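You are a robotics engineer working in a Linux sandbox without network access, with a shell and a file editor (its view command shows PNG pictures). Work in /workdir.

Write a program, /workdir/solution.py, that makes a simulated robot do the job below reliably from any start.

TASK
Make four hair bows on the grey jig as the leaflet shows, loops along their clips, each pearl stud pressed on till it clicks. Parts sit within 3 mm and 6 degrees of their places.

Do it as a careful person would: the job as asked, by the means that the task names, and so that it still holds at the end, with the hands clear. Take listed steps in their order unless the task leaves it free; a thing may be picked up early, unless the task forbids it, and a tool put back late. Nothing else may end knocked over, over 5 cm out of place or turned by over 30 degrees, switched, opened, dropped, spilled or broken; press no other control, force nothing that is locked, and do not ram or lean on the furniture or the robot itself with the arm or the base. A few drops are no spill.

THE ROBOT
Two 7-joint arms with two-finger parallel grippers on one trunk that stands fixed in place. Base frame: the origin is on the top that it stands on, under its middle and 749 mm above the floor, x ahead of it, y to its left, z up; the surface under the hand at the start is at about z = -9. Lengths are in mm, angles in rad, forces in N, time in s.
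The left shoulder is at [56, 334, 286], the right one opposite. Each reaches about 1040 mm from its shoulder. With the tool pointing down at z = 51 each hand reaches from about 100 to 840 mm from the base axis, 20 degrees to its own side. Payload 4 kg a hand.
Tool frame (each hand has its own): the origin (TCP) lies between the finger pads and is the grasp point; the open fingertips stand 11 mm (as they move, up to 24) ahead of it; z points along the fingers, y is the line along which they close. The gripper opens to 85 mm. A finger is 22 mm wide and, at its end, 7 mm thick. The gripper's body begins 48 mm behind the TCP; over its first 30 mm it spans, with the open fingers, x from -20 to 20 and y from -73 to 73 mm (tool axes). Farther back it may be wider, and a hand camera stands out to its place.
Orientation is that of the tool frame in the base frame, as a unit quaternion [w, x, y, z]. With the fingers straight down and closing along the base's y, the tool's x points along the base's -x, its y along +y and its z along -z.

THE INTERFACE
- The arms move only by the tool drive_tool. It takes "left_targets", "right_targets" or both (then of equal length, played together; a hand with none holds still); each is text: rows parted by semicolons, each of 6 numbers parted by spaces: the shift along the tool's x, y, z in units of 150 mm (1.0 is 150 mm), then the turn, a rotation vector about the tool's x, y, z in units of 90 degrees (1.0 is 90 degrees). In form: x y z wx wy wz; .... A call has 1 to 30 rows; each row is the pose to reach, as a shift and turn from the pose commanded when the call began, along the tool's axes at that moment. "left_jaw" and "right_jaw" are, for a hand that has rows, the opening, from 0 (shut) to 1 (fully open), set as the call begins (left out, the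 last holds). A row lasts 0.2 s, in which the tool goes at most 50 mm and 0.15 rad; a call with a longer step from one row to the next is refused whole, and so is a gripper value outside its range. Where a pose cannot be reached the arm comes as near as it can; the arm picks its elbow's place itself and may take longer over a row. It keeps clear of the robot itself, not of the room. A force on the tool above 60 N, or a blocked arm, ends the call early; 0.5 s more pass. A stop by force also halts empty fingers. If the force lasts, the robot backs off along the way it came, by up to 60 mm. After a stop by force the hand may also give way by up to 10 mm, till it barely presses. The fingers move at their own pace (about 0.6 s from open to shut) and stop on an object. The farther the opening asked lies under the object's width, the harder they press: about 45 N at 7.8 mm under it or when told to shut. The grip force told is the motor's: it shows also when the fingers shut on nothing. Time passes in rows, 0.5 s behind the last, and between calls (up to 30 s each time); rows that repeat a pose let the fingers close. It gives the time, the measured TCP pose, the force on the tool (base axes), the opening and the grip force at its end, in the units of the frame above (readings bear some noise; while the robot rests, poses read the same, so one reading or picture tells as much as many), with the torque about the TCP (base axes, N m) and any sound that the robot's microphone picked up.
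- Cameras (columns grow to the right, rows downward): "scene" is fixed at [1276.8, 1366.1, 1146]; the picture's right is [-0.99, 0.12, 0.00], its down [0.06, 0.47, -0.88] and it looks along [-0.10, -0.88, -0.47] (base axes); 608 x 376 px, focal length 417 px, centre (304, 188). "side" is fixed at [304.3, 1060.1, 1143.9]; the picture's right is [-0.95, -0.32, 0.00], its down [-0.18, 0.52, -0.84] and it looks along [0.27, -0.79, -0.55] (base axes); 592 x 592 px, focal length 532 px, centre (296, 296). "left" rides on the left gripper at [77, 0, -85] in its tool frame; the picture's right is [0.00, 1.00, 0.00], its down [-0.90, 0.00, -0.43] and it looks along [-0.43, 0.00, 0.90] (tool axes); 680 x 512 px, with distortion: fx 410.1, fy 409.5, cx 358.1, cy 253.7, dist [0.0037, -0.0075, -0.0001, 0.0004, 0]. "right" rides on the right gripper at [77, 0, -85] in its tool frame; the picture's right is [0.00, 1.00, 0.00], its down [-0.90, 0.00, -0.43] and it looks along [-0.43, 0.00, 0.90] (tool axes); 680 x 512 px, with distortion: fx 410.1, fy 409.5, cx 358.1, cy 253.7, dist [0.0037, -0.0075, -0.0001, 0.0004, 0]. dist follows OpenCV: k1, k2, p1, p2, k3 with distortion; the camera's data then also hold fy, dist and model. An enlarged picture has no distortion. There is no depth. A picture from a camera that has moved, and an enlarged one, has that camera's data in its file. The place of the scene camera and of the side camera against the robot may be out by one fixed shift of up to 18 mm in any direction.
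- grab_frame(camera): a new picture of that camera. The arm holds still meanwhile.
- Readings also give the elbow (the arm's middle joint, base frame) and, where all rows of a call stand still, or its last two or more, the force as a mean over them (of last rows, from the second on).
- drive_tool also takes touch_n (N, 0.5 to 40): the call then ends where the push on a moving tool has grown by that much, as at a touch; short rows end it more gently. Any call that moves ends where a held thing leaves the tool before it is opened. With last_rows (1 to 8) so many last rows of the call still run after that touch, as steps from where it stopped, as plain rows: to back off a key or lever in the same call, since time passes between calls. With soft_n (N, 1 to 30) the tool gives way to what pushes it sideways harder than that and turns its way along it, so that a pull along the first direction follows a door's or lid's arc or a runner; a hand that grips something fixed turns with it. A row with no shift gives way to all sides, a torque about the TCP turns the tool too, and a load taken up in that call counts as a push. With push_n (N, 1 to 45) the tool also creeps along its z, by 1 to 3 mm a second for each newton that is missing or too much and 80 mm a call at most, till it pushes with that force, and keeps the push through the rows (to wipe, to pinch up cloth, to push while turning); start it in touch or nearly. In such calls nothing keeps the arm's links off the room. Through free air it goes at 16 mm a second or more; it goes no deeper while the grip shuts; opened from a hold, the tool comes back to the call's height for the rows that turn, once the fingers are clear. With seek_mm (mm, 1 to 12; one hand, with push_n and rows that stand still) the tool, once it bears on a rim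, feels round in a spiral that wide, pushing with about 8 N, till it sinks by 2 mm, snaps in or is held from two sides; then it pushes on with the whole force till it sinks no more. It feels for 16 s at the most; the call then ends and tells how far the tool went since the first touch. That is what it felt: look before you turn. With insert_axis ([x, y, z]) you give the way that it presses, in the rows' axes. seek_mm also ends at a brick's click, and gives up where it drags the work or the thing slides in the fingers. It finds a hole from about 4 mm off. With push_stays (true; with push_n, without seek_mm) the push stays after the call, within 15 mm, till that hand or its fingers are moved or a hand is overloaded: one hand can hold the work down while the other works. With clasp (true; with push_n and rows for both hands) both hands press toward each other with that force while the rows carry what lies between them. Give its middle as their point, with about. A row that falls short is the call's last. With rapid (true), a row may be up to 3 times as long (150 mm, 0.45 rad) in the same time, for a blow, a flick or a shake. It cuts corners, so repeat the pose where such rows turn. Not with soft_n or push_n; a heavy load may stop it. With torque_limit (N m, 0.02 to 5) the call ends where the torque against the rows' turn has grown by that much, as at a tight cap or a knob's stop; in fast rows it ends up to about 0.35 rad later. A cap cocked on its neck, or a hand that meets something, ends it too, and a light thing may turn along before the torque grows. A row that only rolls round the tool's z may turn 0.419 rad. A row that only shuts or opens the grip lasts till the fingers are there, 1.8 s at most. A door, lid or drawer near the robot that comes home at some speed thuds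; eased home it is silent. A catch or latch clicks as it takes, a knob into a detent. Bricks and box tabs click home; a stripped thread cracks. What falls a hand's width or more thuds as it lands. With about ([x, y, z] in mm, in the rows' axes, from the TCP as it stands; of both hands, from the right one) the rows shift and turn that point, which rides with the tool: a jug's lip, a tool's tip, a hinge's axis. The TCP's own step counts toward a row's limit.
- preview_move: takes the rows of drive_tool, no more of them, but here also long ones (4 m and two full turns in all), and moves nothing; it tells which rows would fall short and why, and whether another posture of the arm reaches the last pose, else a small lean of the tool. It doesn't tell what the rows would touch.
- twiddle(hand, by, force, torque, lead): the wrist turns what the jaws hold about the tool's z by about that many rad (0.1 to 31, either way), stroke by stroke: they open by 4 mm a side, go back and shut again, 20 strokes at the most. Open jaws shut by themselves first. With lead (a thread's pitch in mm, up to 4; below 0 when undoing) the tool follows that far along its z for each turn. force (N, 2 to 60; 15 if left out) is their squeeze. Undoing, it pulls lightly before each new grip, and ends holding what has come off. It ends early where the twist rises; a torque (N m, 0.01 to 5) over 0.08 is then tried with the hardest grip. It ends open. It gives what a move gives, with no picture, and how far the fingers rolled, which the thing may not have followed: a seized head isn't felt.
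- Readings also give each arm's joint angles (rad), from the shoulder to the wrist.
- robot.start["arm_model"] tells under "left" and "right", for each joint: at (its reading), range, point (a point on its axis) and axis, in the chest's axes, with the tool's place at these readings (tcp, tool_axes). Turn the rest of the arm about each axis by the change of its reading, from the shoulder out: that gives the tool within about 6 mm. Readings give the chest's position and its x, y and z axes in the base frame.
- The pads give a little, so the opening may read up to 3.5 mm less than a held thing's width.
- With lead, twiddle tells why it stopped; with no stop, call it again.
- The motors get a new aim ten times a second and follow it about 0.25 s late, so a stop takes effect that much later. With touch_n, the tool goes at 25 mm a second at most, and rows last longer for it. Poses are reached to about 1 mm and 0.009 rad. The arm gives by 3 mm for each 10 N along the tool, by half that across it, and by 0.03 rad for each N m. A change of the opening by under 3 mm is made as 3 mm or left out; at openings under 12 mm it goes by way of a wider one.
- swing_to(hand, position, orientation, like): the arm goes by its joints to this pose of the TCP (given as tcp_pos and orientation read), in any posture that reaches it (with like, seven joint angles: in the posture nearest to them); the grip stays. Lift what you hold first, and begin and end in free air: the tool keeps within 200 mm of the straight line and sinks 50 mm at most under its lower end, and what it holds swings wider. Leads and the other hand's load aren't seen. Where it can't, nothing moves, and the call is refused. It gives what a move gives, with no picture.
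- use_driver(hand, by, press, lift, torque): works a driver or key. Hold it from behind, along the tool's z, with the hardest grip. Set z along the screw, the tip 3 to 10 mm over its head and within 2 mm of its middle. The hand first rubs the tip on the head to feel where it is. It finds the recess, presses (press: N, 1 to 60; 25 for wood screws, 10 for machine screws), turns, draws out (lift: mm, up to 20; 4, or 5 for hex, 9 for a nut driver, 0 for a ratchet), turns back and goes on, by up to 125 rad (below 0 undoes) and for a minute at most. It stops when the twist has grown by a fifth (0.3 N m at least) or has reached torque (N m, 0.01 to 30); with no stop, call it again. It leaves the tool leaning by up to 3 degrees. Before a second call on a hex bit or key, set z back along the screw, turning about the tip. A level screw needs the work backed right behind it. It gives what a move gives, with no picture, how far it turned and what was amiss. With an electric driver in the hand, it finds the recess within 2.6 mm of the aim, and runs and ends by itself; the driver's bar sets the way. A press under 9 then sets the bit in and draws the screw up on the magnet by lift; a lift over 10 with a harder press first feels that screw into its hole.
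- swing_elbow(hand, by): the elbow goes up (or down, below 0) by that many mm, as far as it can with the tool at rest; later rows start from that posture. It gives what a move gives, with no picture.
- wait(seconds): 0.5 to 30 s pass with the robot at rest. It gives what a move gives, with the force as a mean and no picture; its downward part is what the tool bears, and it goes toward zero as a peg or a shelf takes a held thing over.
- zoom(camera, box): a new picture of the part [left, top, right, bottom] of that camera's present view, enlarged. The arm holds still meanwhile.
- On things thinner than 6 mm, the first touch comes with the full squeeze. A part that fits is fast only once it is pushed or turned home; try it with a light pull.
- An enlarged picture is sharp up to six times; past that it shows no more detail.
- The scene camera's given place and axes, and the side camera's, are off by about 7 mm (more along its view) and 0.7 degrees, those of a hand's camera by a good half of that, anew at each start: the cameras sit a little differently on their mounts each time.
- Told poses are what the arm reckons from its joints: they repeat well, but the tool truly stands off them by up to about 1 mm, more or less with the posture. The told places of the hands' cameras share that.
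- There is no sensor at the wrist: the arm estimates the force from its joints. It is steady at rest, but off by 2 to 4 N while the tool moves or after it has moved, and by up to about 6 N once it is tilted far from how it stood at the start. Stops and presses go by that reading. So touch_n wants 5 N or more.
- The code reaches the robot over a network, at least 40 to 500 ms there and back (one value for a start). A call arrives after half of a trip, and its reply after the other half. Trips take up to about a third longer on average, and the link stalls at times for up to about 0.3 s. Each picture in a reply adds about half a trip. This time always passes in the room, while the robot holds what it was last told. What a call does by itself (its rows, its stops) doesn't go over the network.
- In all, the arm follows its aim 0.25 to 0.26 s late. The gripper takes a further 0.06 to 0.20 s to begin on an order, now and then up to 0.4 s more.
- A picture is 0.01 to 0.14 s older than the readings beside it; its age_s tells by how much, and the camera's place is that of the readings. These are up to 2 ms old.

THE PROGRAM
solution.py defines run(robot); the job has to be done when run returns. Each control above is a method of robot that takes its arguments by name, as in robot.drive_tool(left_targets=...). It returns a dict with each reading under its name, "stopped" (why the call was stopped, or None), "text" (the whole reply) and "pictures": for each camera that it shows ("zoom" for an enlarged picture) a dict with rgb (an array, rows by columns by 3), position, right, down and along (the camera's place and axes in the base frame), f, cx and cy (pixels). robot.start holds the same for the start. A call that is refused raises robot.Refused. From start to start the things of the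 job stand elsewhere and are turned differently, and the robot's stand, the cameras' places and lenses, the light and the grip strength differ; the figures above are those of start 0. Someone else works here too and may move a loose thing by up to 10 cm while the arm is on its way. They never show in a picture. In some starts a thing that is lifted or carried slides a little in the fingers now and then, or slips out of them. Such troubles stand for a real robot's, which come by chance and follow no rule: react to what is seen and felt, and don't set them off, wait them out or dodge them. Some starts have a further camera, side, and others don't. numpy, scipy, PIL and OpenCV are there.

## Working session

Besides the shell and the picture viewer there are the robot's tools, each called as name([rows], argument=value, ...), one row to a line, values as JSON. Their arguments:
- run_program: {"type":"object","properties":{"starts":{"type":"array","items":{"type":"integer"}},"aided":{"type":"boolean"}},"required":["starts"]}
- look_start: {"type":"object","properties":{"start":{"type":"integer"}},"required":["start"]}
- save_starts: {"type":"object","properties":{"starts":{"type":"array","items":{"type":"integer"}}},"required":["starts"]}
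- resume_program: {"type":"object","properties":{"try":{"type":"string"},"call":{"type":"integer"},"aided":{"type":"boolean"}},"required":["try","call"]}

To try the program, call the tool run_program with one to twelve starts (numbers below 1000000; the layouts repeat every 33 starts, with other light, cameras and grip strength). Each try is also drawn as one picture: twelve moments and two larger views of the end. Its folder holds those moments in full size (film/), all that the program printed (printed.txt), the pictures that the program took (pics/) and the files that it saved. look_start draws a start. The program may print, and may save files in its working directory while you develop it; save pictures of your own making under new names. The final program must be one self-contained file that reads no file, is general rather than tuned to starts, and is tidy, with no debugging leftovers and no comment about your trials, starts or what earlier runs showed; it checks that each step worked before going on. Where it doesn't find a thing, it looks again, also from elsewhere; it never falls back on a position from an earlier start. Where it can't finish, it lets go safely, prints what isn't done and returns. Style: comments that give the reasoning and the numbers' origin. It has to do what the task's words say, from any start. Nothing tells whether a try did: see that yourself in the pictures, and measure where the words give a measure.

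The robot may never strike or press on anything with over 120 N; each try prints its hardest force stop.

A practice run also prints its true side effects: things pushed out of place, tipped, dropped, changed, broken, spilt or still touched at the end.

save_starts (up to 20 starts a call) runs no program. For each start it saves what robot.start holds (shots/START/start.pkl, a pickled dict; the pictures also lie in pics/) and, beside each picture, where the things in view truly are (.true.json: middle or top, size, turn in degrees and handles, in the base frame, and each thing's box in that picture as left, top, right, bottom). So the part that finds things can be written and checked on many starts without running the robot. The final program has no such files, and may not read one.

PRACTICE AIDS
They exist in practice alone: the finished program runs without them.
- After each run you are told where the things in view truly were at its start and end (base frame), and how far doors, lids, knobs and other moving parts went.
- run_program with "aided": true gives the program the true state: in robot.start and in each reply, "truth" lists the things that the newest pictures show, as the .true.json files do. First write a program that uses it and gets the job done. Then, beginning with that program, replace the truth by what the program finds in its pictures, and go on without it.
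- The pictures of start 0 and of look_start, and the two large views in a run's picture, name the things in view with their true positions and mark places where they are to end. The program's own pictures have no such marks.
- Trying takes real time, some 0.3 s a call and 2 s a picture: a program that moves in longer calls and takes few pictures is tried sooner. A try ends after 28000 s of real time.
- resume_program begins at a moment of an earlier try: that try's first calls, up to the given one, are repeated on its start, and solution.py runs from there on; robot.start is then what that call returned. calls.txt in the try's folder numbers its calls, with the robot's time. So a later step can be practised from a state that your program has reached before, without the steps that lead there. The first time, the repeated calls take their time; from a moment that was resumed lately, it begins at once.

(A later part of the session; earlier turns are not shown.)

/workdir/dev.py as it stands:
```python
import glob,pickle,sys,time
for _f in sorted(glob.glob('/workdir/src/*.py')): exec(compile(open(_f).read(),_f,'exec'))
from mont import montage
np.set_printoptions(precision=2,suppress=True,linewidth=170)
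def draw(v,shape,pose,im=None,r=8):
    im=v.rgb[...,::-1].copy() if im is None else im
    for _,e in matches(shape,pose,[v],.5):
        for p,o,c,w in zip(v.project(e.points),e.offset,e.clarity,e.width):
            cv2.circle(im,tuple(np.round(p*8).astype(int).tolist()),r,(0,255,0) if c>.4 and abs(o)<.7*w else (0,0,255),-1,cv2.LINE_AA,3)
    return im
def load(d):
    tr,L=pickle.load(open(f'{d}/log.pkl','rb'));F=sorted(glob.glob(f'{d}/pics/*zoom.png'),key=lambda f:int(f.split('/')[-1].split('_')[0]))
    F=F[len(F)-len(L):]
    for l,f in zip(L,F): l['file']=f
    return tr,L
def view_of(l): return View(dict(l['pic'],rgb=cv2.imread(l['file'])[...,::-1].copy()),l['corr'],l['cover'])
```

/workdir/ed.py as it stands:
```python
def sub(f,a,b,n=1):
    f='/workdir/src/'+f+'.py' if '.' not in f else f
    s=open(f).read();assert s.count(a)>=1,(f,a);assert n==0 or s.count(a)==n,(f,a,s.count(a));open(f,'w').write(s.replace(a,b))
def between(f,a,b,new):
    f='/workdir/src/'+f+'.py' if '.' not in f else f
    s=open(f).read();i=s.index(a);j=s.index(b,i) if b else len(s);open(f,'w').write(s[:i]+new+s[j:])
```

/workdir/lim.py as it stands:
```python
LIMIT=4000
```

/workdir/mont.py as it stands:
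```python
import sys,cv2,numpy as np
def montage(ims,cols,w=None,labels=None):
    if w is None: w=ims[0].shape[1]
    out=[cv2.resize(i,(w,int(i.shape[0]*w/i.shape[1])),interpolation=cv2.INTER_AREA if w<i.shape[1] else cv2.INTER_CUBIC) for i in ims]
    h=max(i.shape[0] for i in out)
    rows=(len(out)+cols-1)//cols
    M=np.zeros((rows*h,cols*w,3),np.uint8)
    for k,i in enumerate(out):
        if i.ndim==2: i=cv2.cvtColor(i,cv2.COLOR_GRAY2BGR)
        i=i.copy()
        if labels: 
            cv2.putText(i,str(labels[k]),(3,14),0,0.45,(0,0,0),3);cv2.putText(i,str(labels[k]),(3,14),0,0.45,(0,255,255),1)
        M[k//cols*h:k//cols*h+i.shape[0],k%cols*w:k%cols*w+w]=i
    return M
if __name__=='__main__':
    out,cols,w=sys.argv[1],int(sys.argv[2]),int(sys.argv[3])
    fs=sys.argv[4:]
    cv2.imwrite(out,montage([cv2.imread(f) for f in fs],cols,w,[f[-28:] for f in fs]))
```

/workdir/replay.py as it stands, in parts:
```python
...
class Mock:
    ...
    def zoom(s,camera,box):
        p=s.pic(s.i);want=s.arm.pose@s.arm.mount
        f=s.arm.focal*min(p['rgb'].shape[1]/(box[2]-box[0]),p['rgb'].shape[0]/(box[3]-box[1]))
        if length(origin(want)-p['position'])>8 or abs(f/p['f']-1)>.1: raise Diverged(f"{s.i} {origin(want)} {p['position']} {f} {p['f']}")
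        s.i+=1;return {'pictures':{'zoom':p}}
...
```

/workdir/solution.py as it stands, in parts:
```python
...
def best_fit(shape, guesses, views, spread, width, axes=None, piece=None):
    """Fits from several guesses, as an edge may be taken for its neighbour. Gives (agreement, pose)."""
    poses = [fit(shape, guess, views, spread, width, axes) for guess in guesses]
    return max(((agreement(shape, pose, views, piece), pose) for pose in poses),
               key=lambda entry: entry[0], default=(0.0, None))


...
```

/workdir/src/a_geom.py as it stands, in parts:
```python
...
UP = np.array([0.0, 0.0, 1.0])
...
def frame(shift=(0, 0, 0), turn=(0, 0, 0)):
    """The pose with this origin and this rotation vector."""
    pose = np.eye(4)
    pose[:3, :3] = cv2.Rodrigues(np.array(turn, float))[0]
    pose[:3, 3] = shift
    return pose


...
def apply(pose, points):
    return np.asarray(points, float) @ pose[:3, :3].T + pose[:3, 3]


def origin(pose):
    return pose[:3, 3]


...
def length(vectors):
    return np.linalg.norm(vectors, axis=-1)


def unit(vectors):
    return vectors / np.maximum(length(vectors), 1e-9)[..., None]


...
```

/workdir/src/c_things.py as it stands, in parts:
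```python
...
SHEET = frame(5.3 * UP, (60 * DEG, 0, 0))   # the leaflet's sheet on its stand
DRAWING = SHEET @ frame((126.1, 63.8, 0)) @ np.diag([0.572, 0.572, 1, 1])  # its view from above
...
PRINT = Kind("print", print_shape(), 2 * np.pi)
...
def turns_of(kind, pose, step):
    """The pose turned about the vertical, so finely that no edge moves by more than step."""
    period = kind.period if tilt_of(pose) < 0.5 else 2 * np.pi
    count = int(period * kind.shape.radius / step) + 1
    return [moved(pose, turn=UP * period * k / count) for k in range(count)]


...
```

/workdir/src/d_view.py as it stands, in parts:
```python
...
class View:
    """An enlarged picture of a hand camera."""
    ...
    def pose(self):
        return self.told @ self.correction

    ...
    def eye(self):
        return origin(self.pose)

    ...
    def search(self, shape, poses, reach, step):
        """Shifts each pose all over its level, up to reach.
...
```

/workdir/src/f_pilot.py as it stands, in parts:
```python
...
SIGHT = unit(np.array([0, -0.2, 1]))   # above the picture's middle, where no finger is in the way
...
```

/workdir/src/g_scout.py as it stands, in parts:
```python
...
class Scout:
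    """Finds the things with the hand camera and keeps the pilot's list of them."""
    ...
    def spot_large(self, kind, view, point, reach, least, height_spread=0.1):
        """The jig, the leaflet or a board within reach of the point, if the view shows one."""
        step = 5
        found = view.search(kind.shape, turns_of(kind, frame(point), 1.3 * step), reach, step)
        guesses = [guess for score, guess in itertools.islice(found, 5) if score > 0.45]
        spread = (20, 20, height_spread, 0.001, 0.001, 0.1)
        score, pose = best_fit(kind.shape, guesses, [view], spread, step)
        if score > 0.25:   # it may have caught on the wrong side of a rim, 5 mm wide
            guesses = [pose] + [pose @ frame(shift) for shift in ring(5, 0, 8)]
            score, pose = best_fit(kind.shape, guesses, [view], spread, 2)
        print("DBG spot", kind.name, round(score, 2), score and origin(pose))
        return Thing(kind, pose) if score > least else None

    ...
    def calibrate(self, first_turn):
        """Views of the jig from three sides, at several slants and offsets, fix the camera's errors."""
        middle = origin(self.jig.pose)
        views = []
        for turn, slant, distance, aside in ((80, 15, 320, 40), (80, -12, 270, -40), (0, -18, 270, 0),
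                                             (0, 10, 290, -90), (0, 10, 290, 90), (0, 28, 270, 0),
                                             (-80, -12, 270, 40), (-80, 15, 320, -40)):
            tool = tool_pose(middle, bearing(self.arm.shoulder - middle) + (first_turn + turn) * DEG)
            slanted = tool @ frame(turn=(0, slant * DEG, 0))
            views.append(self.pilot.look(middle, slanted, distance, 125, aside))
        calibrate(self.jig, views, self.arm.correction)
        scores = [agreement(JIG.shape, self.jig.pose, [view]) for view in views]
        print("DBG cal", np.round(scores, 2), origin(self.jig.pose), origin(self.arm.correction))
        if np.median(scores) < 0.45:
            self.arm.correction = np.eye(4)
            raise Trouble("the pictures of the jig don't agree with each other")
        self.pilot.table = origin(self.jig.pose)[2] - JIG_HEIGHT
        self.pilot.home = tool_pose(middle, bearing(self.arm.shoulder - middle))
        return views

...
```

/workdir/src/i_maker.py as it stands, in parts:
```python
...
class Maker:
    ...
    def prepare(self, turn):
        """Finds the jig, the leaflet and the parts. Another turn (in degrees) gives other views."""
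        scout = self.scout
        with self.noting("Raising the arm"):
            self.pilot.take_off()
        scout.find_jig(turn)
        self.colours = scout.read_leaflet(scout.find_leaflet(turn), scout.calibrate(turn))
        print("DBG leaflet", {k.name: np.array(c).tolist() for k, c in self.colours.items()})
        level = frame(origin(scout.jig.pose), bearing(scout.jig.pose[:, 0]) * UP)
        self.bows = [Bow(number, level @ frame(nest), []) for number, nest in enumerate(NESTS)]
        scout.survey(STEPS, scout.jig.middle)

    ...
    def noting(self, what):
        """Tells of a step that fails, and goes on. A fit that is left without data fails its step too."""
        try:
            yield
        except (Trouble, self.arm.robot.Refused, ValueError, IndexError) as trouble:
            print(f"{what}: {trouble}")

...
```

View /workdir/tmp/m.png

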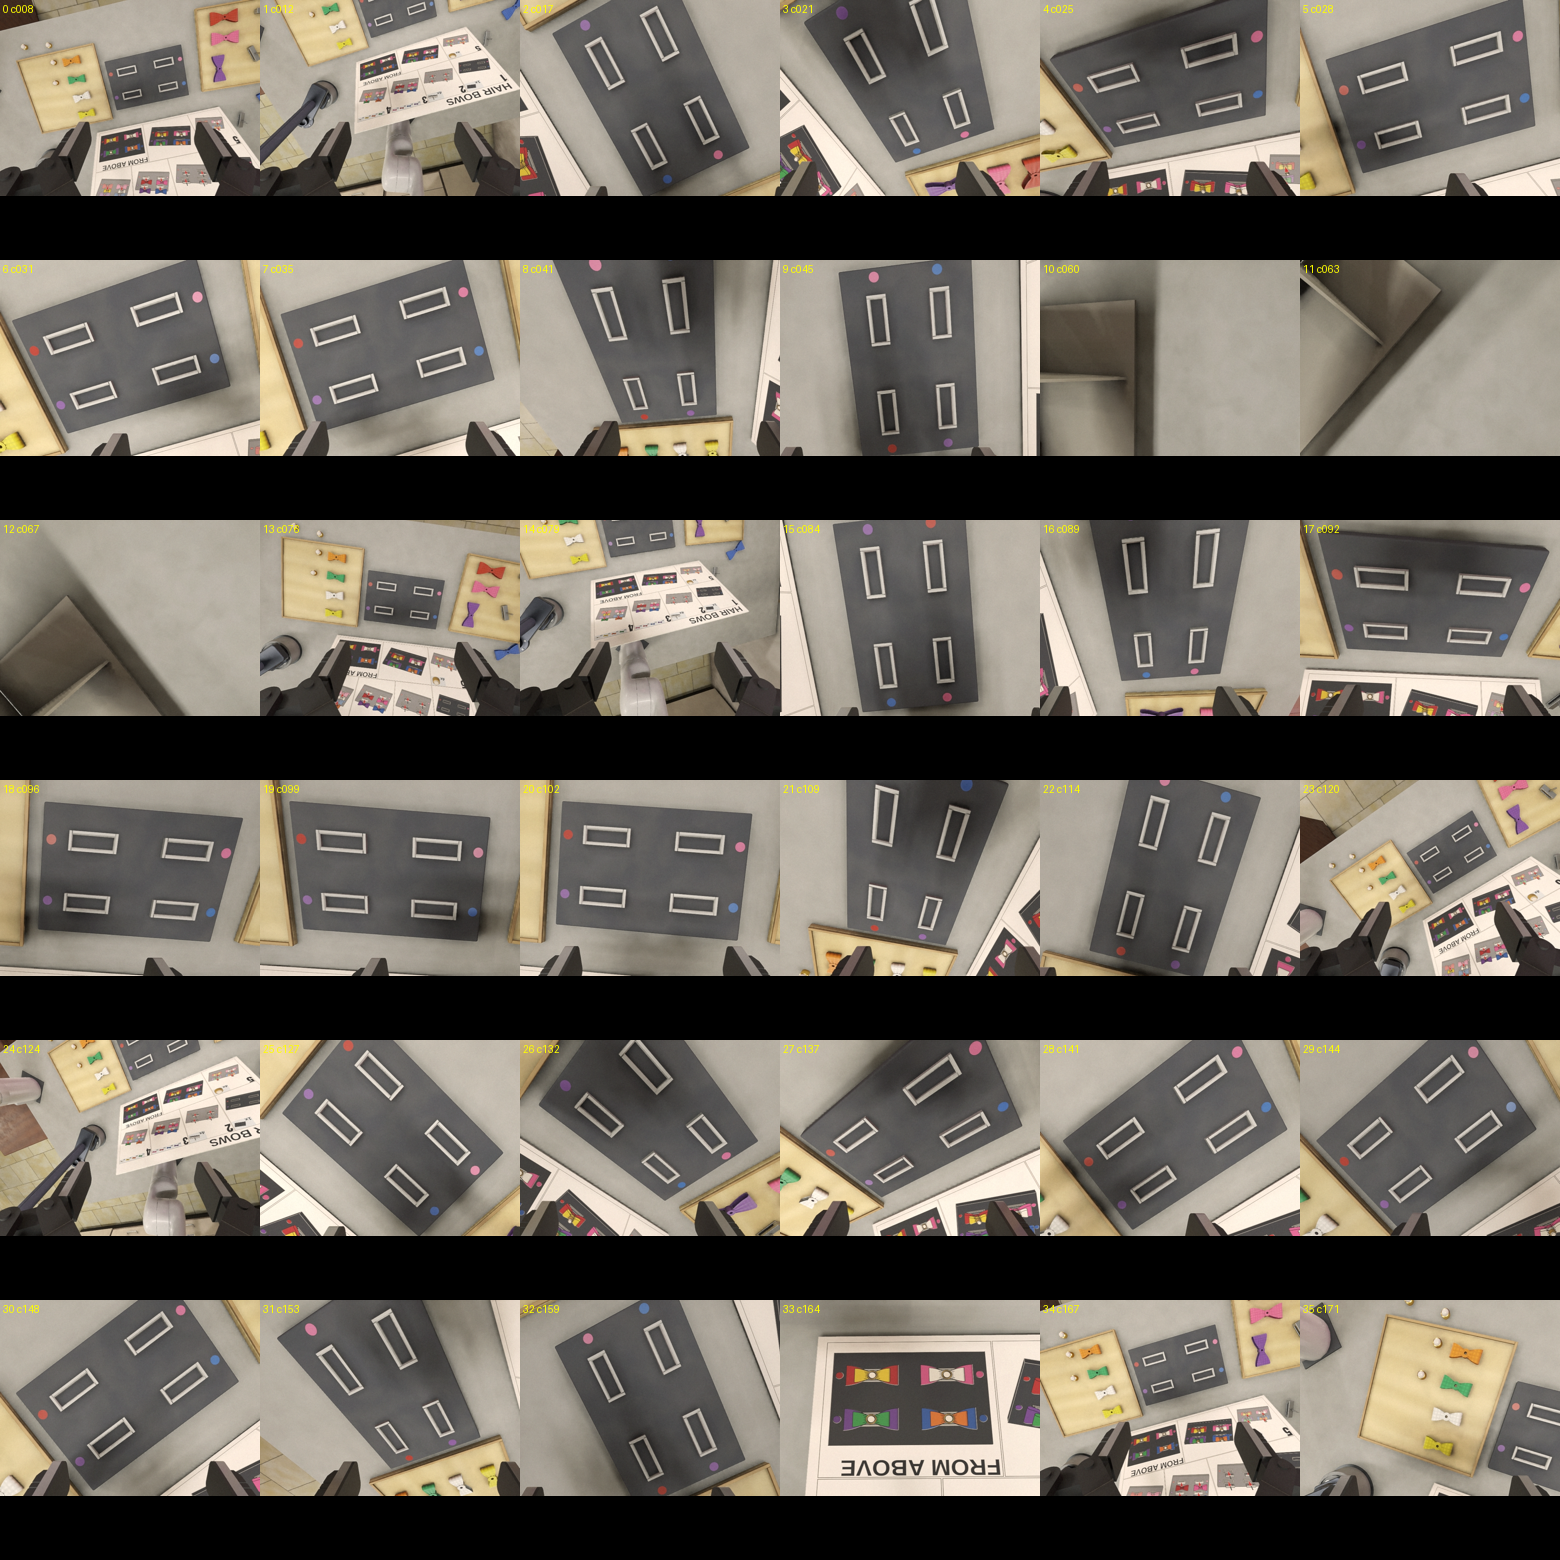

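```bash
cd /workdir && export OMP_NUM_THREADS=1 && python - <<'EOF'
from ed import *
sub('g_scout',"""        found = view.search(kind.shape, turns_of(kind, frame(point), 1.3 * step), reach, step)
""","""        poses = turns_of(kind, frame(point), 1.3 * step)
        if kind is PRINT:   # it has to face the camera: seen edge-on, it would fit any straight line
            poses = [pose for pose in poses if (pose @ SHEET)[:3, 2] @ unit(view.eye - point) > 0.5]
        found = view.search(kind.shape, poses, reach, step)
""")
sub('g_scout',"""            self.arm.correction = np.eye(4)
""","")
sub('i_maker',"""        scout = self.scout
        with self.noting("Raising the arm"):""","""        scout = self.scout
        self.arm.correction = np.eye(4)   # the calibration begins with the camera as it is told
        with self.noting("Raising the arm"):""")
EOF
cat > t37.py <<'EOF'
from dev import *
import json,io
seen=set();n=0;S=[]
D=[d for d in sorted(glob.glob('runs/03[2-8]_start*')+glob.glob('runs/02[5-8]_start*')) if len(glob.glob(d+'/pics/*zoom.png'))>60]
for d in D[int(sys.argv[1])::2]:
    F=sorted(glob.glob(d+'/pics/*zoom.png'),key=lambda f:int(f.split('/')[-1].split('_')[0]))
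    if int(F[0].split('/')[-1].split('_')[0])>12: continue
    def view(i):
        p=json.load(open(F[i][:-3]+'json'));p['rgb']=cv2.imread(F[i])[...,::-1].copy();return View(p,np.eye(4),[])
    v=view(1);point=apply(v.pose,SIGHT*520)-100*UP
    with contextlib.redirect_stdout(io.StringIO()):
        f=Scout.spot_large(None,PRINT,v,point,220,.5,12)
        g=f and Scout.spot_large(None,PRINT,v,origin(f.pose),40,.5,3)
    w=view(33 if d.endswith('3310') else 10)
    off=f and length(np.cross(origin(f.pose@DRAWING)-w.eye,w.pose[:3,:3]@SIGHT))
    face=f and [(f.pose@SHEET)[:3,2]@unit(v.eye-p) for p in (point,origin(f.pose))];S.append(face or [0,0])
    n+=1
    if not f or not g or off>25: print(d,f and origin(f.pose),off)
print(n,np.min(S,axis=0))
EOF
(python t37.py 0 & python t37.py 1; wait)
```

```text
runs/028_start100 [ 322.07 -151.58    2.7 ] 3.484789712155748
runs/028_start104 [ 423.47 -187.49    0.43] 244.01167898683642
runs/032_start109 [ 349.3  -191.96   -1.45] 5.709117798763464
runs/032_start111 [ 311.82 -177.63   -7.52] 7.004920816946723
runs/033_start133 [ 317.51 -153.27   -2.12] 3.2436981781759937
runs/034_start22 [ 347.61 -148.84   -0.55] 6.0178906512617685
runs/034_start24 None None
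runs/034_start26 [ 287.93 -129.65   -4.37] 4.828992134312211
runs/034_start28 [ 311.08 -141.92   -4.25] 12.211278664640993
runs/034_start30 [ 372.7  -214.14    8.74] 234.96699972037362
runs/035_start10019 [ 276.54 -137.7    -1.09] 9.614959183456813
runs/035_start4013 [ 284.33 -150.77    6.99] 10.29155284262134
runs/038_start3300 [ 320.19 -143.13    0.99] 4.4426575771039065
runs/038_start3302 [ 319.19 -114.77    4.66] 2.9012549476576637
runs/038_start3304 [ 343.93 -163.22   -4.68] 4.642734118058408
runs/038_start3306 [ 348.73 -150.74   -1.96] 0.7641333971683221
runs/038_start3308 [ 390.75 -195.41   -5.62] 3.5190404919026976
runs/038_start3311 [ 323.54 -124.18    1.72] 2.22995804993198
33 [0. 0.]
runs/028_start101 [ 312.14 -121.11   -5.52] 0.4243849182262338
runs/028_start103 [ 338.73 -166.31   -4.3 ] 196.8672144710998
runs/032_start110 [ 324.2  -125.31   -0.66] 0.5152753932750914
runs/032_start112 [ 375.95 -217.31    1.09] 2.4043199015202337
runs/033_start117 [ 373.17 -176.22    0.31] 6.714550841614046
runs/033_start134 [ 311.18 -122.33   -2.85] 4.341775544658751
runs/035_start32 [ 296.73 -120.34   -2.44] 6.510201390922049
runs/035_start9018 None None
runs/038_start3301 [ 323.77 -148.73    5.3 ] 2.116407114561192
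runs/038_start3303 [ 345.24 -139.87   -3.46] 3.762273621576053
runs/038_start3307 [ 337.95 -194.18   -2.77] 8.34157416405706
runs/038_start3312 [ 323.36 -178.95   -4.51] 5.679059628569916
33 [0. 0.]
```

```bash
cd /workdir && cat t37.py && ls src && diff <(cat old/final_c.py) solution.py && wc -l solution.py && cat mk.sh
```

```text
from dev import *
import json,io
seen=set();n=0;S=[]
D=[d for d in sorted(glob.glob('runs/03[2-8]_start*')+glob.glob('runs/02[5-8]_start*')) if len(glob.glob(d+'/pics/*zoom.png'))>60]
for d in D[int(sys.argv[1])::2]:
    F=sorted(glob.glob(d+'/pics/*zoom.png'),key=lambda f:int(f.split('/')[-1].split('_')[0]))
    if int(F[0].split('/')[-1].split('_')[0])>12: continue
    def view(i):
        p=json.load(open(F[i][:-3]+'json'));p['rgb']=cv2.imread(F[i])[...,::-1].copy();return View(p,np.eye(4),[])
    v=view(1);point=apply(v.pose,SIGHT*520)-100*UP
    with contextlib.redirect_stdout(io.StringIO()):
        f=Scout.spot_large(None,PRINT,v,point,220,.5,12)
        g=f and Scout.spot_large(None,PRINT,v,origin(f.pose),40,.5,3)
    w=view(33 if d.endswith('3310') else 10)
    off=f and length(np.cross(origin(f.pose@DRAWING)-w.eye,w.pose[:3,:3]@SIGHT))
    face=f and [(f.pose@SHEET)[:3,2]@unit(v.eye-p) for p in (point,origin(f.pose))];S.append(face or [0,0])
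    n+=1
    if not f or not g or off>25: print(d,f and origin(f.pose),off)
print(n,np.min(S,axis=0))
a_geom.py
b_shape.py
c_things.py
d_view.py
e_arm.py
f_pilot.py
g_scout.py
h_plan.py
i_maker.py
1978 solution.py
#!/bin/bash
# mk.sh [extra files]: development build; mk.sh final: clean build
cd /workdir
if [ "$1" = final ]; then cat src/*.py | grep -v 'print("DBG\|# DBG$' | sed -e :a -e '/^\n*$/{$d;N;ba' -e '}' > solution.py; else cat src/*.py "$@" devhook.py > solution.py; fi
python3 -c "import solution" && wc -l solution.py
```

```bash
cd /workdir && grep -n "spot_large" -r src | head; sed -n '/def spot_large/,/def calibrate/p' src/*scout*
```

```text
src/g_scout.py:58:    def spot_large(self, kind, view, point, reach, least, height_spread=0.1):
src/g_scout.py:79:            if jig := self.spot_large(JIG, view, point, 250, 0.5, height_spread=12):
src/g_scout.py:91:            if found := self.spot_large(PRINT, view, point, 220, 0.5, height_spread=12):
src/g_scout.py:119:        leaflet.pose = (self.spot_large(PRINT, first_view, point, 40, 0.5, height_spread=3) or leaflet).pose
src/g_scout.py:204:            board = self.spot_large(BOARD, view, point, reach, least)
src/i_maker.py:421:        found = self.scout.spot_large(JIG, view, origin(jig.pose), 130, 0.35)
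    def spot_large(self, kind, view, point, reach, least, height_spread=0.1):
        """The jig, the leaflet or a board within reach of the point, if the view shows one."""
        step = 5
        poses = turns_of(kind, frame(point), 1.3 * step)
        if kind is PRINT:   # it has to face the camera: seen edge-on, it would fit any straight line
            poses = [pose for pose in poses if (pose @ SHEET)[:3, 2] @ unit(view.eye - point) > 0.5]
        found = view.search(kind.shape, poses, reach, step)
        guesses = [guess for score, guess in itertools.islice(found, 5) if score > 0.45]
        spread = (20, 20, height_spread, 0.001, 0.001, 0.1)
        score, pose = best_fit(kind.shape, guesses, [view], spread, step)
        if score > 0.25:   # it may have caught on the wrong side of a rim, 5 mm wide
            guesses = [pose] + [pose @ frame(shift) for shift in ring(5, 0, 8)]
            score, pose = best_fit(kind.shape, guesses, [view], spread, 2)
        print("DBG spot", kind.name, round(score, 2), score and origin(pose))
        return Thing(kind, pose) if score > least else None

    def find_jig(self, turn):
        """Looks down in front of the robot, from higher than the leaflet stands."""
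        for x, y in ((450, -30), (450, -230), (400, 170), (620, -100), (280, -30)):
            point = np.array([x, y, self.pilot.table + JIG_HEIGHT])
            view = self.pilot.look(point, self.pilot.gazing(point, -UP, turn * DEG), 490, WHOLE)
            if jig := self.spot_large(JIG, view, point, 250, 0.5, height_spread=12):
                self.jig = self.renew(self.jig, jig)
                return
        raise Trouble("the jig is nowhere in sight")

    def find_leaflet(self, first_turn):
        """Looks round from above the jig, first towards the shoulder."""
        middle = origin(self.jig.pose) - JIG_HEIGHT * UP
        for turn in first_turn + np.array([0, 30, -30, 70, -70, 120, -120, 180]):
            point = middle + 200 * towards(bearing(self.arm.shoulder - middle) + turn * DEG)
            tool = self.pilot.gazing(point, point - middle - 430 * UP, np.clip(turn, -120, 120) * DEG)
            view = self.pilot.look(point + 100 * UP, tool, 520, WHOLE)
            if found := self.spot_large(PRINT, view, point, 220, 0.5, height_spread=12):
                self.leaflet = self.renew(self.leaflet, Thing(LEAFLET, found.pose))
                return view
        raise Trouble("the leaflet is nowhere in sight")

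    def calibrate(self, first_turn):
```

```bash
cd /workdir && sed -n 1,135p src/g_scout.py; grep -n "SHEET\|DRAWING\|^PRINT\|^LEAFLET" src/*.py
```

```text
# ----------------------------------------------------------------------------
# Finding the things
# ----------------------------------------------------------------------------

WHOLE = 1000.0   # a radius that takes in the camera's whole view


def colour_distances(these, those):
    """How unlike each of these colours is to each of those. Red and pink make about 0.1."""
    def hues(colours):
        red, green, blue = np.transpose(colours) / (np.sum(colours, axis=1) + 1.0)
        chroma = np.c_[(red - green) * 0.866, (red + green) / 2 - blue]
        return chroma / (length(chroma)[:, None] + 0.1)   # gloss pales a colour but keeps its hue
    return length(hues(these)[:, None] - hues(those)) ** 2


class Scout:
    """Finds the things with the hand camera and keeps the pilot's list of them."""

    def __init__(self, pilot):
        self.pilot, self.arm = pilot, pilot.arm
        self.jig = self.leaflet = None
        self.surveys = 0
        self.doubts = []   # places where a part seemed to be, and wasn't at a closer look

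    def known(self, kind):
        return [thing for thing in self.pilot.things if thing.kind is kind]

    def tops(self):
        return [self.jig, *self.known(BOARD)]

    def lacks(self, kind):
        return len(self.known(kind)) < len(NESTS)

    def misses(self, kind):
        return self.surveys > 0 and self.lacks(kind)

    def forget(self, thing):
        if thing in self.pilot.things:
            self.pilot.things.remove(thing)

    def doubt(self, part):
        """A rim or a nest can look like a part. To be found there again, it has to show more clearly."""
        if not part.mounted:
            self.forget(part)
            self.doubts.append(part.middle)

    def renew(self, old, new):
        self.forget(old)
        self.pilot.things.append(new)
        return new

    def cover(self, point, but=None):
        """The solids of the mounted parts near a point."""
        return [solid for thing in self.pilot.things for solid in thing.solids
                if thing.mounted and thing is not but and length(thing.middle - point) < 130]

    def spot_large(self, kind, view, point, reach, least, height_spread=0.1):
        """The jig, the leaflet or a board within reach of the point, if the view shows one."""
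        step = 5
        poses = turns_of(kind, frame(point), 1.3 * step)
        if kind is PRINT:   # it has to face the camera: seen edge-on, it would fit any straight line
            poses = [pose for pose in poses if (pose @ SHEET)[:3, 2] @ unit(view.eye - point) > 0.5]
        found = view.search(kind.shape, poses, reach, step)
        guesses = [guess for score, guess in itertools.islice(found, 5) if score > 0.45]
        spread = (20, 20, height_spread, 0.001, 0.001, 0.1)
        score, pose = best_fit(kind.shape, guesses, [view], spread, step)
        if score > 0.25:   # it may have caught on the wrong side of a rim, 5 mm wide
            guesses = [pose] + [pose @ frame(shift) for shift in ring(5, 0, 8)]
            score, pose = best_fit(kind.shape, guesses, [view], spread, 2)
        print("DBG spot", kind.name, round(score, 2), score and origin(pose))
        return Thing(kind, pose) if score > least else None

    def find_jig(self, turn):
        """Looks down in front of the robot, from higher than the leaflet stands."""
        for x, y in ((450, -30), (450, -230), (400, 170), (620, -100), (280, -30)):
            point = np.array([x, y, self.pilot.table + JIG_HEIGHT])
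            view = self.pilot.look(point, self.pilot.gazing(point, -UP, turn * DEG), 490, WHOLE)
            if jig := self.spot_large(JIG, view, point, 250, 0.5, height_spread=12):
                self.jig = self.renew(self.jig, jig)
                return
        raise Trouble("the jig is nowhere in sight")

    def find_leaflet(self, first_turn):
        """Looks round from above the jig, first towards the shoulder."""
        middle = origin(self.jig.pose) - JIG_HEIGHT * UP
        for turn in first_turn + np.array([0, 30, -30, 70, -70, 120, -120, 180]):
            point = middle + 200 * towards(bearing(self.arm.shoulder - middle) + turn * DEG)
            tool = self.pilot.gazing(point, point - middle - 430 * UP, np.clip(turn, -120, 120) * DEG)
            view = self.pilot.look(point + 100 * UP, tool, 520, WHOLE)
            if found := self.spot_large(PRINT, view, point, 220, 0.5, height_spread=12):
                self.leaflet = self.renew(self.leaflet, Thing(LEAFLET, found.pose))
                return view
        raise Trouble("the leaflet is nowhere in sight")

    def calibrate(self, first_turn):
        """Views of the jig from three sides, at several slants and offsets, fix the camera's errors."""
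        middle = origin(self.jig.pose)
        views = []
        for turn, slant, distance, aside in ((80, 15, 320, 40), (80, -12, 270, -40), (0, -18, 270, 0),
                                             (0, 10, 290, -90), (0, 10, 290, 90), (0, 28, 270, 0),
                                             (-80, -12, 270, 40), (-80, 15, 320, -40)):
            tool = tool_pose(middle, bearing(self.arm.shoulder - middle) + (first_turn + turn) * DEG)
            slanted = tool @ frame(turn=(0, slant * DEG, 0))
            views.append(self.pilot.look(middle, slanted, distance, 125, aside))
        calibrate(self.jig, views, self.arm.correction)
        scores = [agreement(JIG.shape, self.jig.pose, [view]) for view in views]
        print("DBG cal", np.round(scores, 2), origin(self.jig.pose), origin(self.arm.correction))
        if np.median(scores) < 0.45:
            raise Trouble("the pictures of the jig don't agree with each other")
        self.pilot.table = origin(self.jig.pose)[2] - JIG_HEIGHT
        self.pilot.home = tool_pose(middle, bearing(self.arm.shoulder - middle))
        return views

    def read_leaflet(self, first_view, jig_views):
        """The colours that the leaflet shows for each nest of the jig, by the kind of loop."""
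        leaflet = self.leaflet
        point = np.r_[origin(leaflet.pose)[:2], self.pilot.table]
        leaflet.pose = (self.spot_large(PRINT, first_view, point, 40, 0.5, height_spread=3) or leaflet).pose
        middle, normal = origin(leaflet.pose @ DRAWING), (leaflet.pose @ SHEET)[:3, 2]
        for turn in (0, 40, -40):
            view = self.pilot.look(middle, self.pilot.gazing(middle, -normal - UP, turn * DEG), 320, 85)
            guesses = [moved(leaflet.pose, shift) for shift in np.r_[[(0, 0, 0)], ring(8, 0, 6)]]
            _, pose = best_fit(PRINT.shape, guesses, [view], (5, 5, 5, 0.005, 0.005, 0.02), 5, piece=0)
            print("DBG read", agreement(PRINT.shape, pose, [view], piece=0), origin(pose) - origin(leaflet.pose))
            if agreement(PRINT.shape, pose, [view], piece=0) > 0.6:
                break
        else:
            raise Trouble("the leaflet's view from above can't be made out")

        def drawn(places):
            return view.colour(apply(pose @ DRAWING, np.concatenate([ring(2, 0, 8) + p for p in places])))

        dots = [np.median([seen.colour(apply(self.jig.pose, ring(3, 0, 8) + dot)) for seen in jig_views
                           if seen.shows(apply(self.jig.pose, ring(6, 0, 8) + dot)).all()], axis=0)
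src/c_things.py:12:SHEET = frame(5.3 * UP, (60 * DEG, 0, 0))   # the leaflet's sheet on its stand
src/c_things.py:13:DRAWING = SHEET @ frame((126.1, 63.8, 0)) @ np.diag([0.572, 0.572, 1, 1])  # its view from above
src/c_things.py:33:    sheet = apply(SHEET, oblong(210, 150, 0) + (0, 150, 0))
src/c_things.py:41:    return Shape([apply(DRAWING, block(120, 80, -0.3, 0))],
src/c_things.py:42:                 [apply(SHEET, scale * slanted + (x, y, 0)) for scale, x, y in panels], spacing=2.5)
src/c_things.py:121:LEAFLET = Kind("leaflet", leaflet_shape(), 2 * np.pi)
src/c_things.py:122:PRINT = Kind("print", print_shape(), 2 * np.pi)
src/g_scout.py:63:            poses = [pose for pose in poses if (pose @ SHEET)[:3, 2] @ unit(view.eye - point) > 0.5]
src/g_scout.py:120:        middle, normal = origin(leaflet.pose @ DRAWING), (leaflet.pose @ SHEET)[:3, 2]
src/g_scout.py:132:            return view.colour(apply(pose @ DRAWING, np.concatenate([ring(2, 0, 8) + p for p in places])))
```

```bash
cd /workdir && sed -n '/def search/,/^def \|^    def [a-z_]*(.*):$/p' src/d_view.py | head -90; sed -n '/^def best_fit/,/^def /p' src/*.py; sed -n '/^def turns_of/,/^def /p' src/*.py
```

```text
    def search(self, shape, poses, reach, step):
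        """Shifts each pose all over its level, up to reach.

        Yields (score, pose) for the places where the picture has the shape's edges, the best first.
        """
        maps, scale = self.edge_maps(step / self.pixel_size(origin(poses[0])))
        count = int(reach / step)
        camera = np.c_[np.eye(3, 2) * self.focal * scale, np.r_[(self.centre + 0.5) * scale - 0.5, 1]]
        camera = camera @ inverse(self.pose)[:3]
        strides = np.eye(3, 2) * step
        scores = np.zeros((len(poses), 2 * count + 1, 2 * count + 1), np.float32)
        for score, pose in zip(scores, poses):
            index = shape.seen_from(apply(inverse(pose), self.eye))
            points = apply(pose, shape.points[index])
            runs = self.project(points + shape.steps[index] @ pose[:3, :3].T) - self.project(points)
            ways = np.round(bearing(runs.T) * 8 / np.pi + 4).astype(int) % 8
            # 64 points stand for the shape; its rarer directions get more than their share.
            along = np.cumsum(length(runs) / np.sqrt(1 + np.bincount(ways, length(runs))[ways]))
            for k in np.searchsorted(along, np.linspace(0, along[-1], 64, endpoint=False)):
                # A point that moves in a plane crosses the picture by a homography.
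                warp = camera @ np.r_[np.c_[strides, points[k] - count * strides.sum(axis=1)], [UP]]
                score += cv2.warpPerspective(maps[ways[k]], warp, score.shape, flags=cv2.WARP_INVERSE_MAP)
        best, which = scores.max(axis=0) / 64, scores.argmax(axis=0)
        while best.max() > 0:
            _, score, _, (i, j) = cv2.minMaxLoc(best)
            yield score, moved(poses[which[j, i]], strides @ (i - count, j - count))
            cv2.circle(best, (i, j), 5, 0, -1)


def matches(shape, pose, views, width):
def best_fit(shape, guesses, views, spread, width, axes=None, piece=None):
    """Fits from several guesses, as an edge may be taken for its neighbour. Gives (agreement, pose)."""
    poses = [fit(shape, guess, views, spread, width, axes) for guess in guesses]
    return max(((agreement(shape, pose, views, piece), pose) for pose in poses),
               key=lambda entry: entry[0], default=(0.0, None))


def triangulate(shape, poses, views, rises, reach):
def turns_of(kind, pose, step):
    """The pose turned about the vertical, so finely that no edge moves by more than step."""
    period = kind.period if tilt_of(pose) < 0.5 else 2 * np.pi
    count = int(period * kind.shape.radius / step) + 1
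    return [moved(pose, turn=UP * period * k / count) for k in range(count)]


def likes_of(kind, pose):
```

```bash
cd /workdir && export OMP_NUM_THREADS=1 && nproc && cat dev.py | head -30 && python3 - <<'E'
from ed import sub
sub('src/g_scout.py','''        if kind is PRINT:   # it has to face the camera: seen edge-on, it would fit any straight line
            poses = [pose for pose in poses if (pose @ SHEET)[:3, 2] @ unit(view.eye - point) > 0.5]
''','')
E
cat > t38.py <<'E'
from dev import *
import json,io
D=[d for d in sorted(glob.glob('runs/03[2-8]_start*')) if len(glob.glob(d+'/pics/*zoom.png'))>60]
for d in D[int(sys.argv[1])::2]:
    F=sorted(glob.glob(d+'/pics/*zoom.png'),key=lambda f:int(f.split('/')[-1].split('_')[0]))
    if int(F[0].split('/')[-1].split('_')[0])>12: continue
    def view(i):
        p=json.load(open(F[i][:-3]+'json'));p['rgb']=cv2.imread(F[i])[...,::-1].copy();return View(p,np.eye(4),[])
    v=view(1);point=apply(v.pose,SIGHT*520)-100*UP
    step=5
    found=v.search(PRINT.shape,turns_of(PRINT,frame(point),1.3*step),220,step)
    out=[]
    for s,g in itertools.islice(found,5):
        if s<=.45: continue
        sc,p=best_fit(PRINT.shape,[g],[v],(20,20,12,.001,.001,.1),step)
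        out.append('%.2f>%.2f@%d,%d nu %.2f/%.2f'%(s,sc,*origin(p)[:2],(p@SHEET)[:3,2]@unit(v.eye-point),(p@SHEET)[:3,2]@unit(v.eye-origin(p@DRAWING))))
    print(d[5:],' | '.join(out),flush=True)
E
./mk.sh lim.py; (python3 t38.py 0 > tmp/a.txt & python3 t38.py 1 > tmp/b.txt; wait); cp old/final_c.py solution.py; cat tmp/a.txt tmp/b.txt | sort | cut -c1-190
```

```text
1
import glob,pickle,sys,time
for _f in sorted(glob.glob('/workdir/src/*.py')): exec(compile(open(_f).read(),_f,'exec'))
from mont import montage
np.set_printoptions(precision=2,suppress=True,linewidth=170)
def draw(v,shape,pose,im=None,r=8):
    im=v.rgb[...,::-1].copy() if im is None else im
    for _,e in matches(shape,pose,[v],.5):
        for p,o,c,w in zip(v.project(e.points),e.offset,e.clarity,e.width):
            cv2.circle(im,tuple(np.round(p*8).astype(int).tolist()),r,(0,255,0) if c>.4 and abs(o)<.7*w else (0,0,255),-1,cv2.LINE_AA,3)
    return im
def load(d):
    tr,L=pickle.load(open(f'{d}/log.pkl','rb'));F=sorted(glob.glob(f'{d}/pics/*zoom.png'),key=lambda f:int(f.split('/')[-1].split('_')[0]))
    F=F[len(F)-len(L):]
    for l,f in zip(L,F): l['file']=f
    return tr,L
def view_of(l): return View(dict(l['pic'],rgb=cv2.imread(l['file'])[...,::-1].copy()),l['corr'],l['cover'])
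2071 solution.py
032_start105 0.66>0.79@350,-158 nu 0.63/0.57 | 0.51>0.20@176,-258 nu 0.37/0.22
032_start106 0.88>0.77@345,-189 nu 0.63/0.62
032_start107 0.73>0.74@389,-201 nu 0.63/0.62
032_start108 0.69>0.77@362,-140 nu 0.54/0.55
032_start109 0.75>0.80@349,-191 nu 0.54/0.52
032_start110 0.55>0.27@318,-130 nu 0.55/0.53
032_start111 0.73>0.75@311,-177 nu 0.55/0.48
032_start112 0.76>0.80@376,-217 nu 0.54/0.53
032_start113 0.82>0.78@318,-132 nu 0.63/0.63
032_start114 0.72>0.73@350,-133 nu 0.55/0.62
032_start115 0.84>0.77@378,-163 nu 0.54/0.64
032_start85 0.69>0.78@313,-121 nu 0.55/0.61
033_start102 0.61>0.74@340,-141 nu 0.63/0.60
033_start117 0.75>0.77@373,-176 nu 0.55/0.54
033_start118 0.73>0.77@313,-129 nu 0.63/0.70
033_start132 0.65>0.68@322,-134 nu 0.63/0.61
033_start133 0.84>0.77@317,-153 nu 0.55/0.54
033_start134 0.66>0.53@311,-121 nu 0.55/0.52
033_start135 0.71>0.76@334,-139 nu 0.63/0.60
033_start85 0.67>0.78@313,-121 nu 0.55/0.61
034_start20 0.74>0.72@281,-141 nu 0.63/0.62
034_start21 0.79>0.73@305,-120 nu 0.63/0.61
034_start22 0.62>0.79@347,-148 nu 0.54/0.50
034_start23 0.77>0.74@376,-159 nu 0.63/0.62
034_start24 0.57>0.30@383,-226 nu 0.54/0.53
034_start25 0.61>0.76@287,-123 nu 0.63/0.62
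034_start26 0.84>0.76@287,-129 nu 0.54/0.47
034_start27 0.82>0.78@367,-137 nu 0.54/0.55
034_start28 0.68>0.77@311,-142 nu 0.55/0.52
034_start29 0.61>0.77@398,-226 nu 0.63/0.62
034_start30 0.57>0.79@372,-214 nu 0.55/0.52
034_start31 0.80>0.75@342,-171 nu 0.55/0.58
035_start10019 0.81>0.78@276,-137 nu 0.54/0.53
035_start1010 0.80>0.78@286,-146 nu 0.55/0.53
035_start11020 0.78>0.74@342,-178 nu 0.63/0.67
035_start2011 0.82>0.80@341,-175 nu 0.55/0.58
035_start3012 0.62>0.78@364,-141 nu 0.55/0.55
035_start32 0.74>0.80@296,-120 nu 0.55/0.52
035_start4013 0.74>0.76@284,-150 nu 0.55/0.53
035_start5014 0.78>0.79@339,-172 nu 0.55/0.58
035_start6015 0.69>0.77@362,-143 nu 0.54/0.55
035_start7016 0.67>0.78@284,-147 nu 0.55/0.53
035_start8017 0.87>0.75@346,-178 nu 0.55/0.58
035_start9018 0.60>0.32@361,-129 nu 0.55/0.54
037_start11020 0.84>0.75@342,-178 nu 0.63/0.67
037_start5014 0.76>0.79@339,-172 nu 0.55/0.58
038_start3300 0.65>0.79@320,-143 nu 0.55/0.53
038_start3301 0.78>0.76@323,-148 nu 0.54/0.54
038_start3302 0.60>0.39@316,-116 nu 0.54/0.53
038_start3303 0.60>0.79@345,-139 nu 0.54/0.51
038_start3304 0.60>0.39@346,-159 nu 0.55/0.49
038_start3305 0.63>0.37@421,-178 nu 0.55/0.56
038_start3306 0.66>0.82@348,-150 nu 0.55/0.48
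038_start3307 0.75>0.80@337,-194 nu 0.55/0.53
038_start3308 0.75>0.79@390,-195 nu 0.55/0.53
038_start3310 0.81>0.76@350,-194 nu 0.62/0.61 | 0.48>0.96@95,-375 nu 0.37/0.00 | 0.48>0.98@131,-405 nu 0.37/0.00 | 0.47>0.91@71,-355 nu 0.37/0.00
038_start3311 0.56>0.80@323,-124 nu 0.55/0.52
038_start3312 0.69>0.77@323,-178 nu 0.55/0.48
```

```bash
cd /workdir && export OMP_NUM_THREADS=1 && python3 - <<'E'
from ed import sub
sub('src/g_scout.py','''        poses = turns_of(kind, frame(point), 1.3 * step)
        found = view.search(kind.shape, poses, reach, step)
        guesses = [guess for score, guess in itertools.islice(found, 5) if score > 0.45]
''','''        found = view.search(kind.shape, turns_of(kind, frame(point), 1.3 * step), reach, step)
        guesses = [guess for score, guess in itertools.islice(found, 5) if score > 0.45]
        if kind is PRINT:   # it has to face the camera: seen edge-on, it would fit any straight line
            guesses = [guess for guess in guesses
                       if (guess @ SHEET)[:3, 2] @ unit(view.eye - origin(guess @ DRAWING)) > 0.25]
''')
E
./mk.sh final; diff old/final_c.py solution.py; awk 'length>110' solution.py; grep -c DBG solution.py; sed -i "s/'runs\/03\[2-8\]_start\*')+glob.glob('runs\/02\[5-8\]_start\*')/'runs\/03[4-8]_start*')/" t37.py; python3 t37.py 0; python3 t37.py 1
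```

```text
1981 solution.py
1065a1066,1068
>         if kind is PRINT:   # it has to face the camera: seen edge-on, it would fit any straight line
>             guesses = [guess for guess in guesses
>                        if (guess @ SHEET)[:3, 2] @ unit(view.eye - origin(guess @ DRAWING)) > 0.25]
1108d1110
<             self.arm.correction = np.eye(4)
1704a1707
>         self.arm.correction = np.eye(4)   # the calibration begins with the camera as it is told
0
runs/034_start24 None None
runs/034_start30 [ 372.7  -214.14    8.74] 234.96699972037362
19 [0. 0.]
runs/035_start9018 None None
19 [0. 0.]
```

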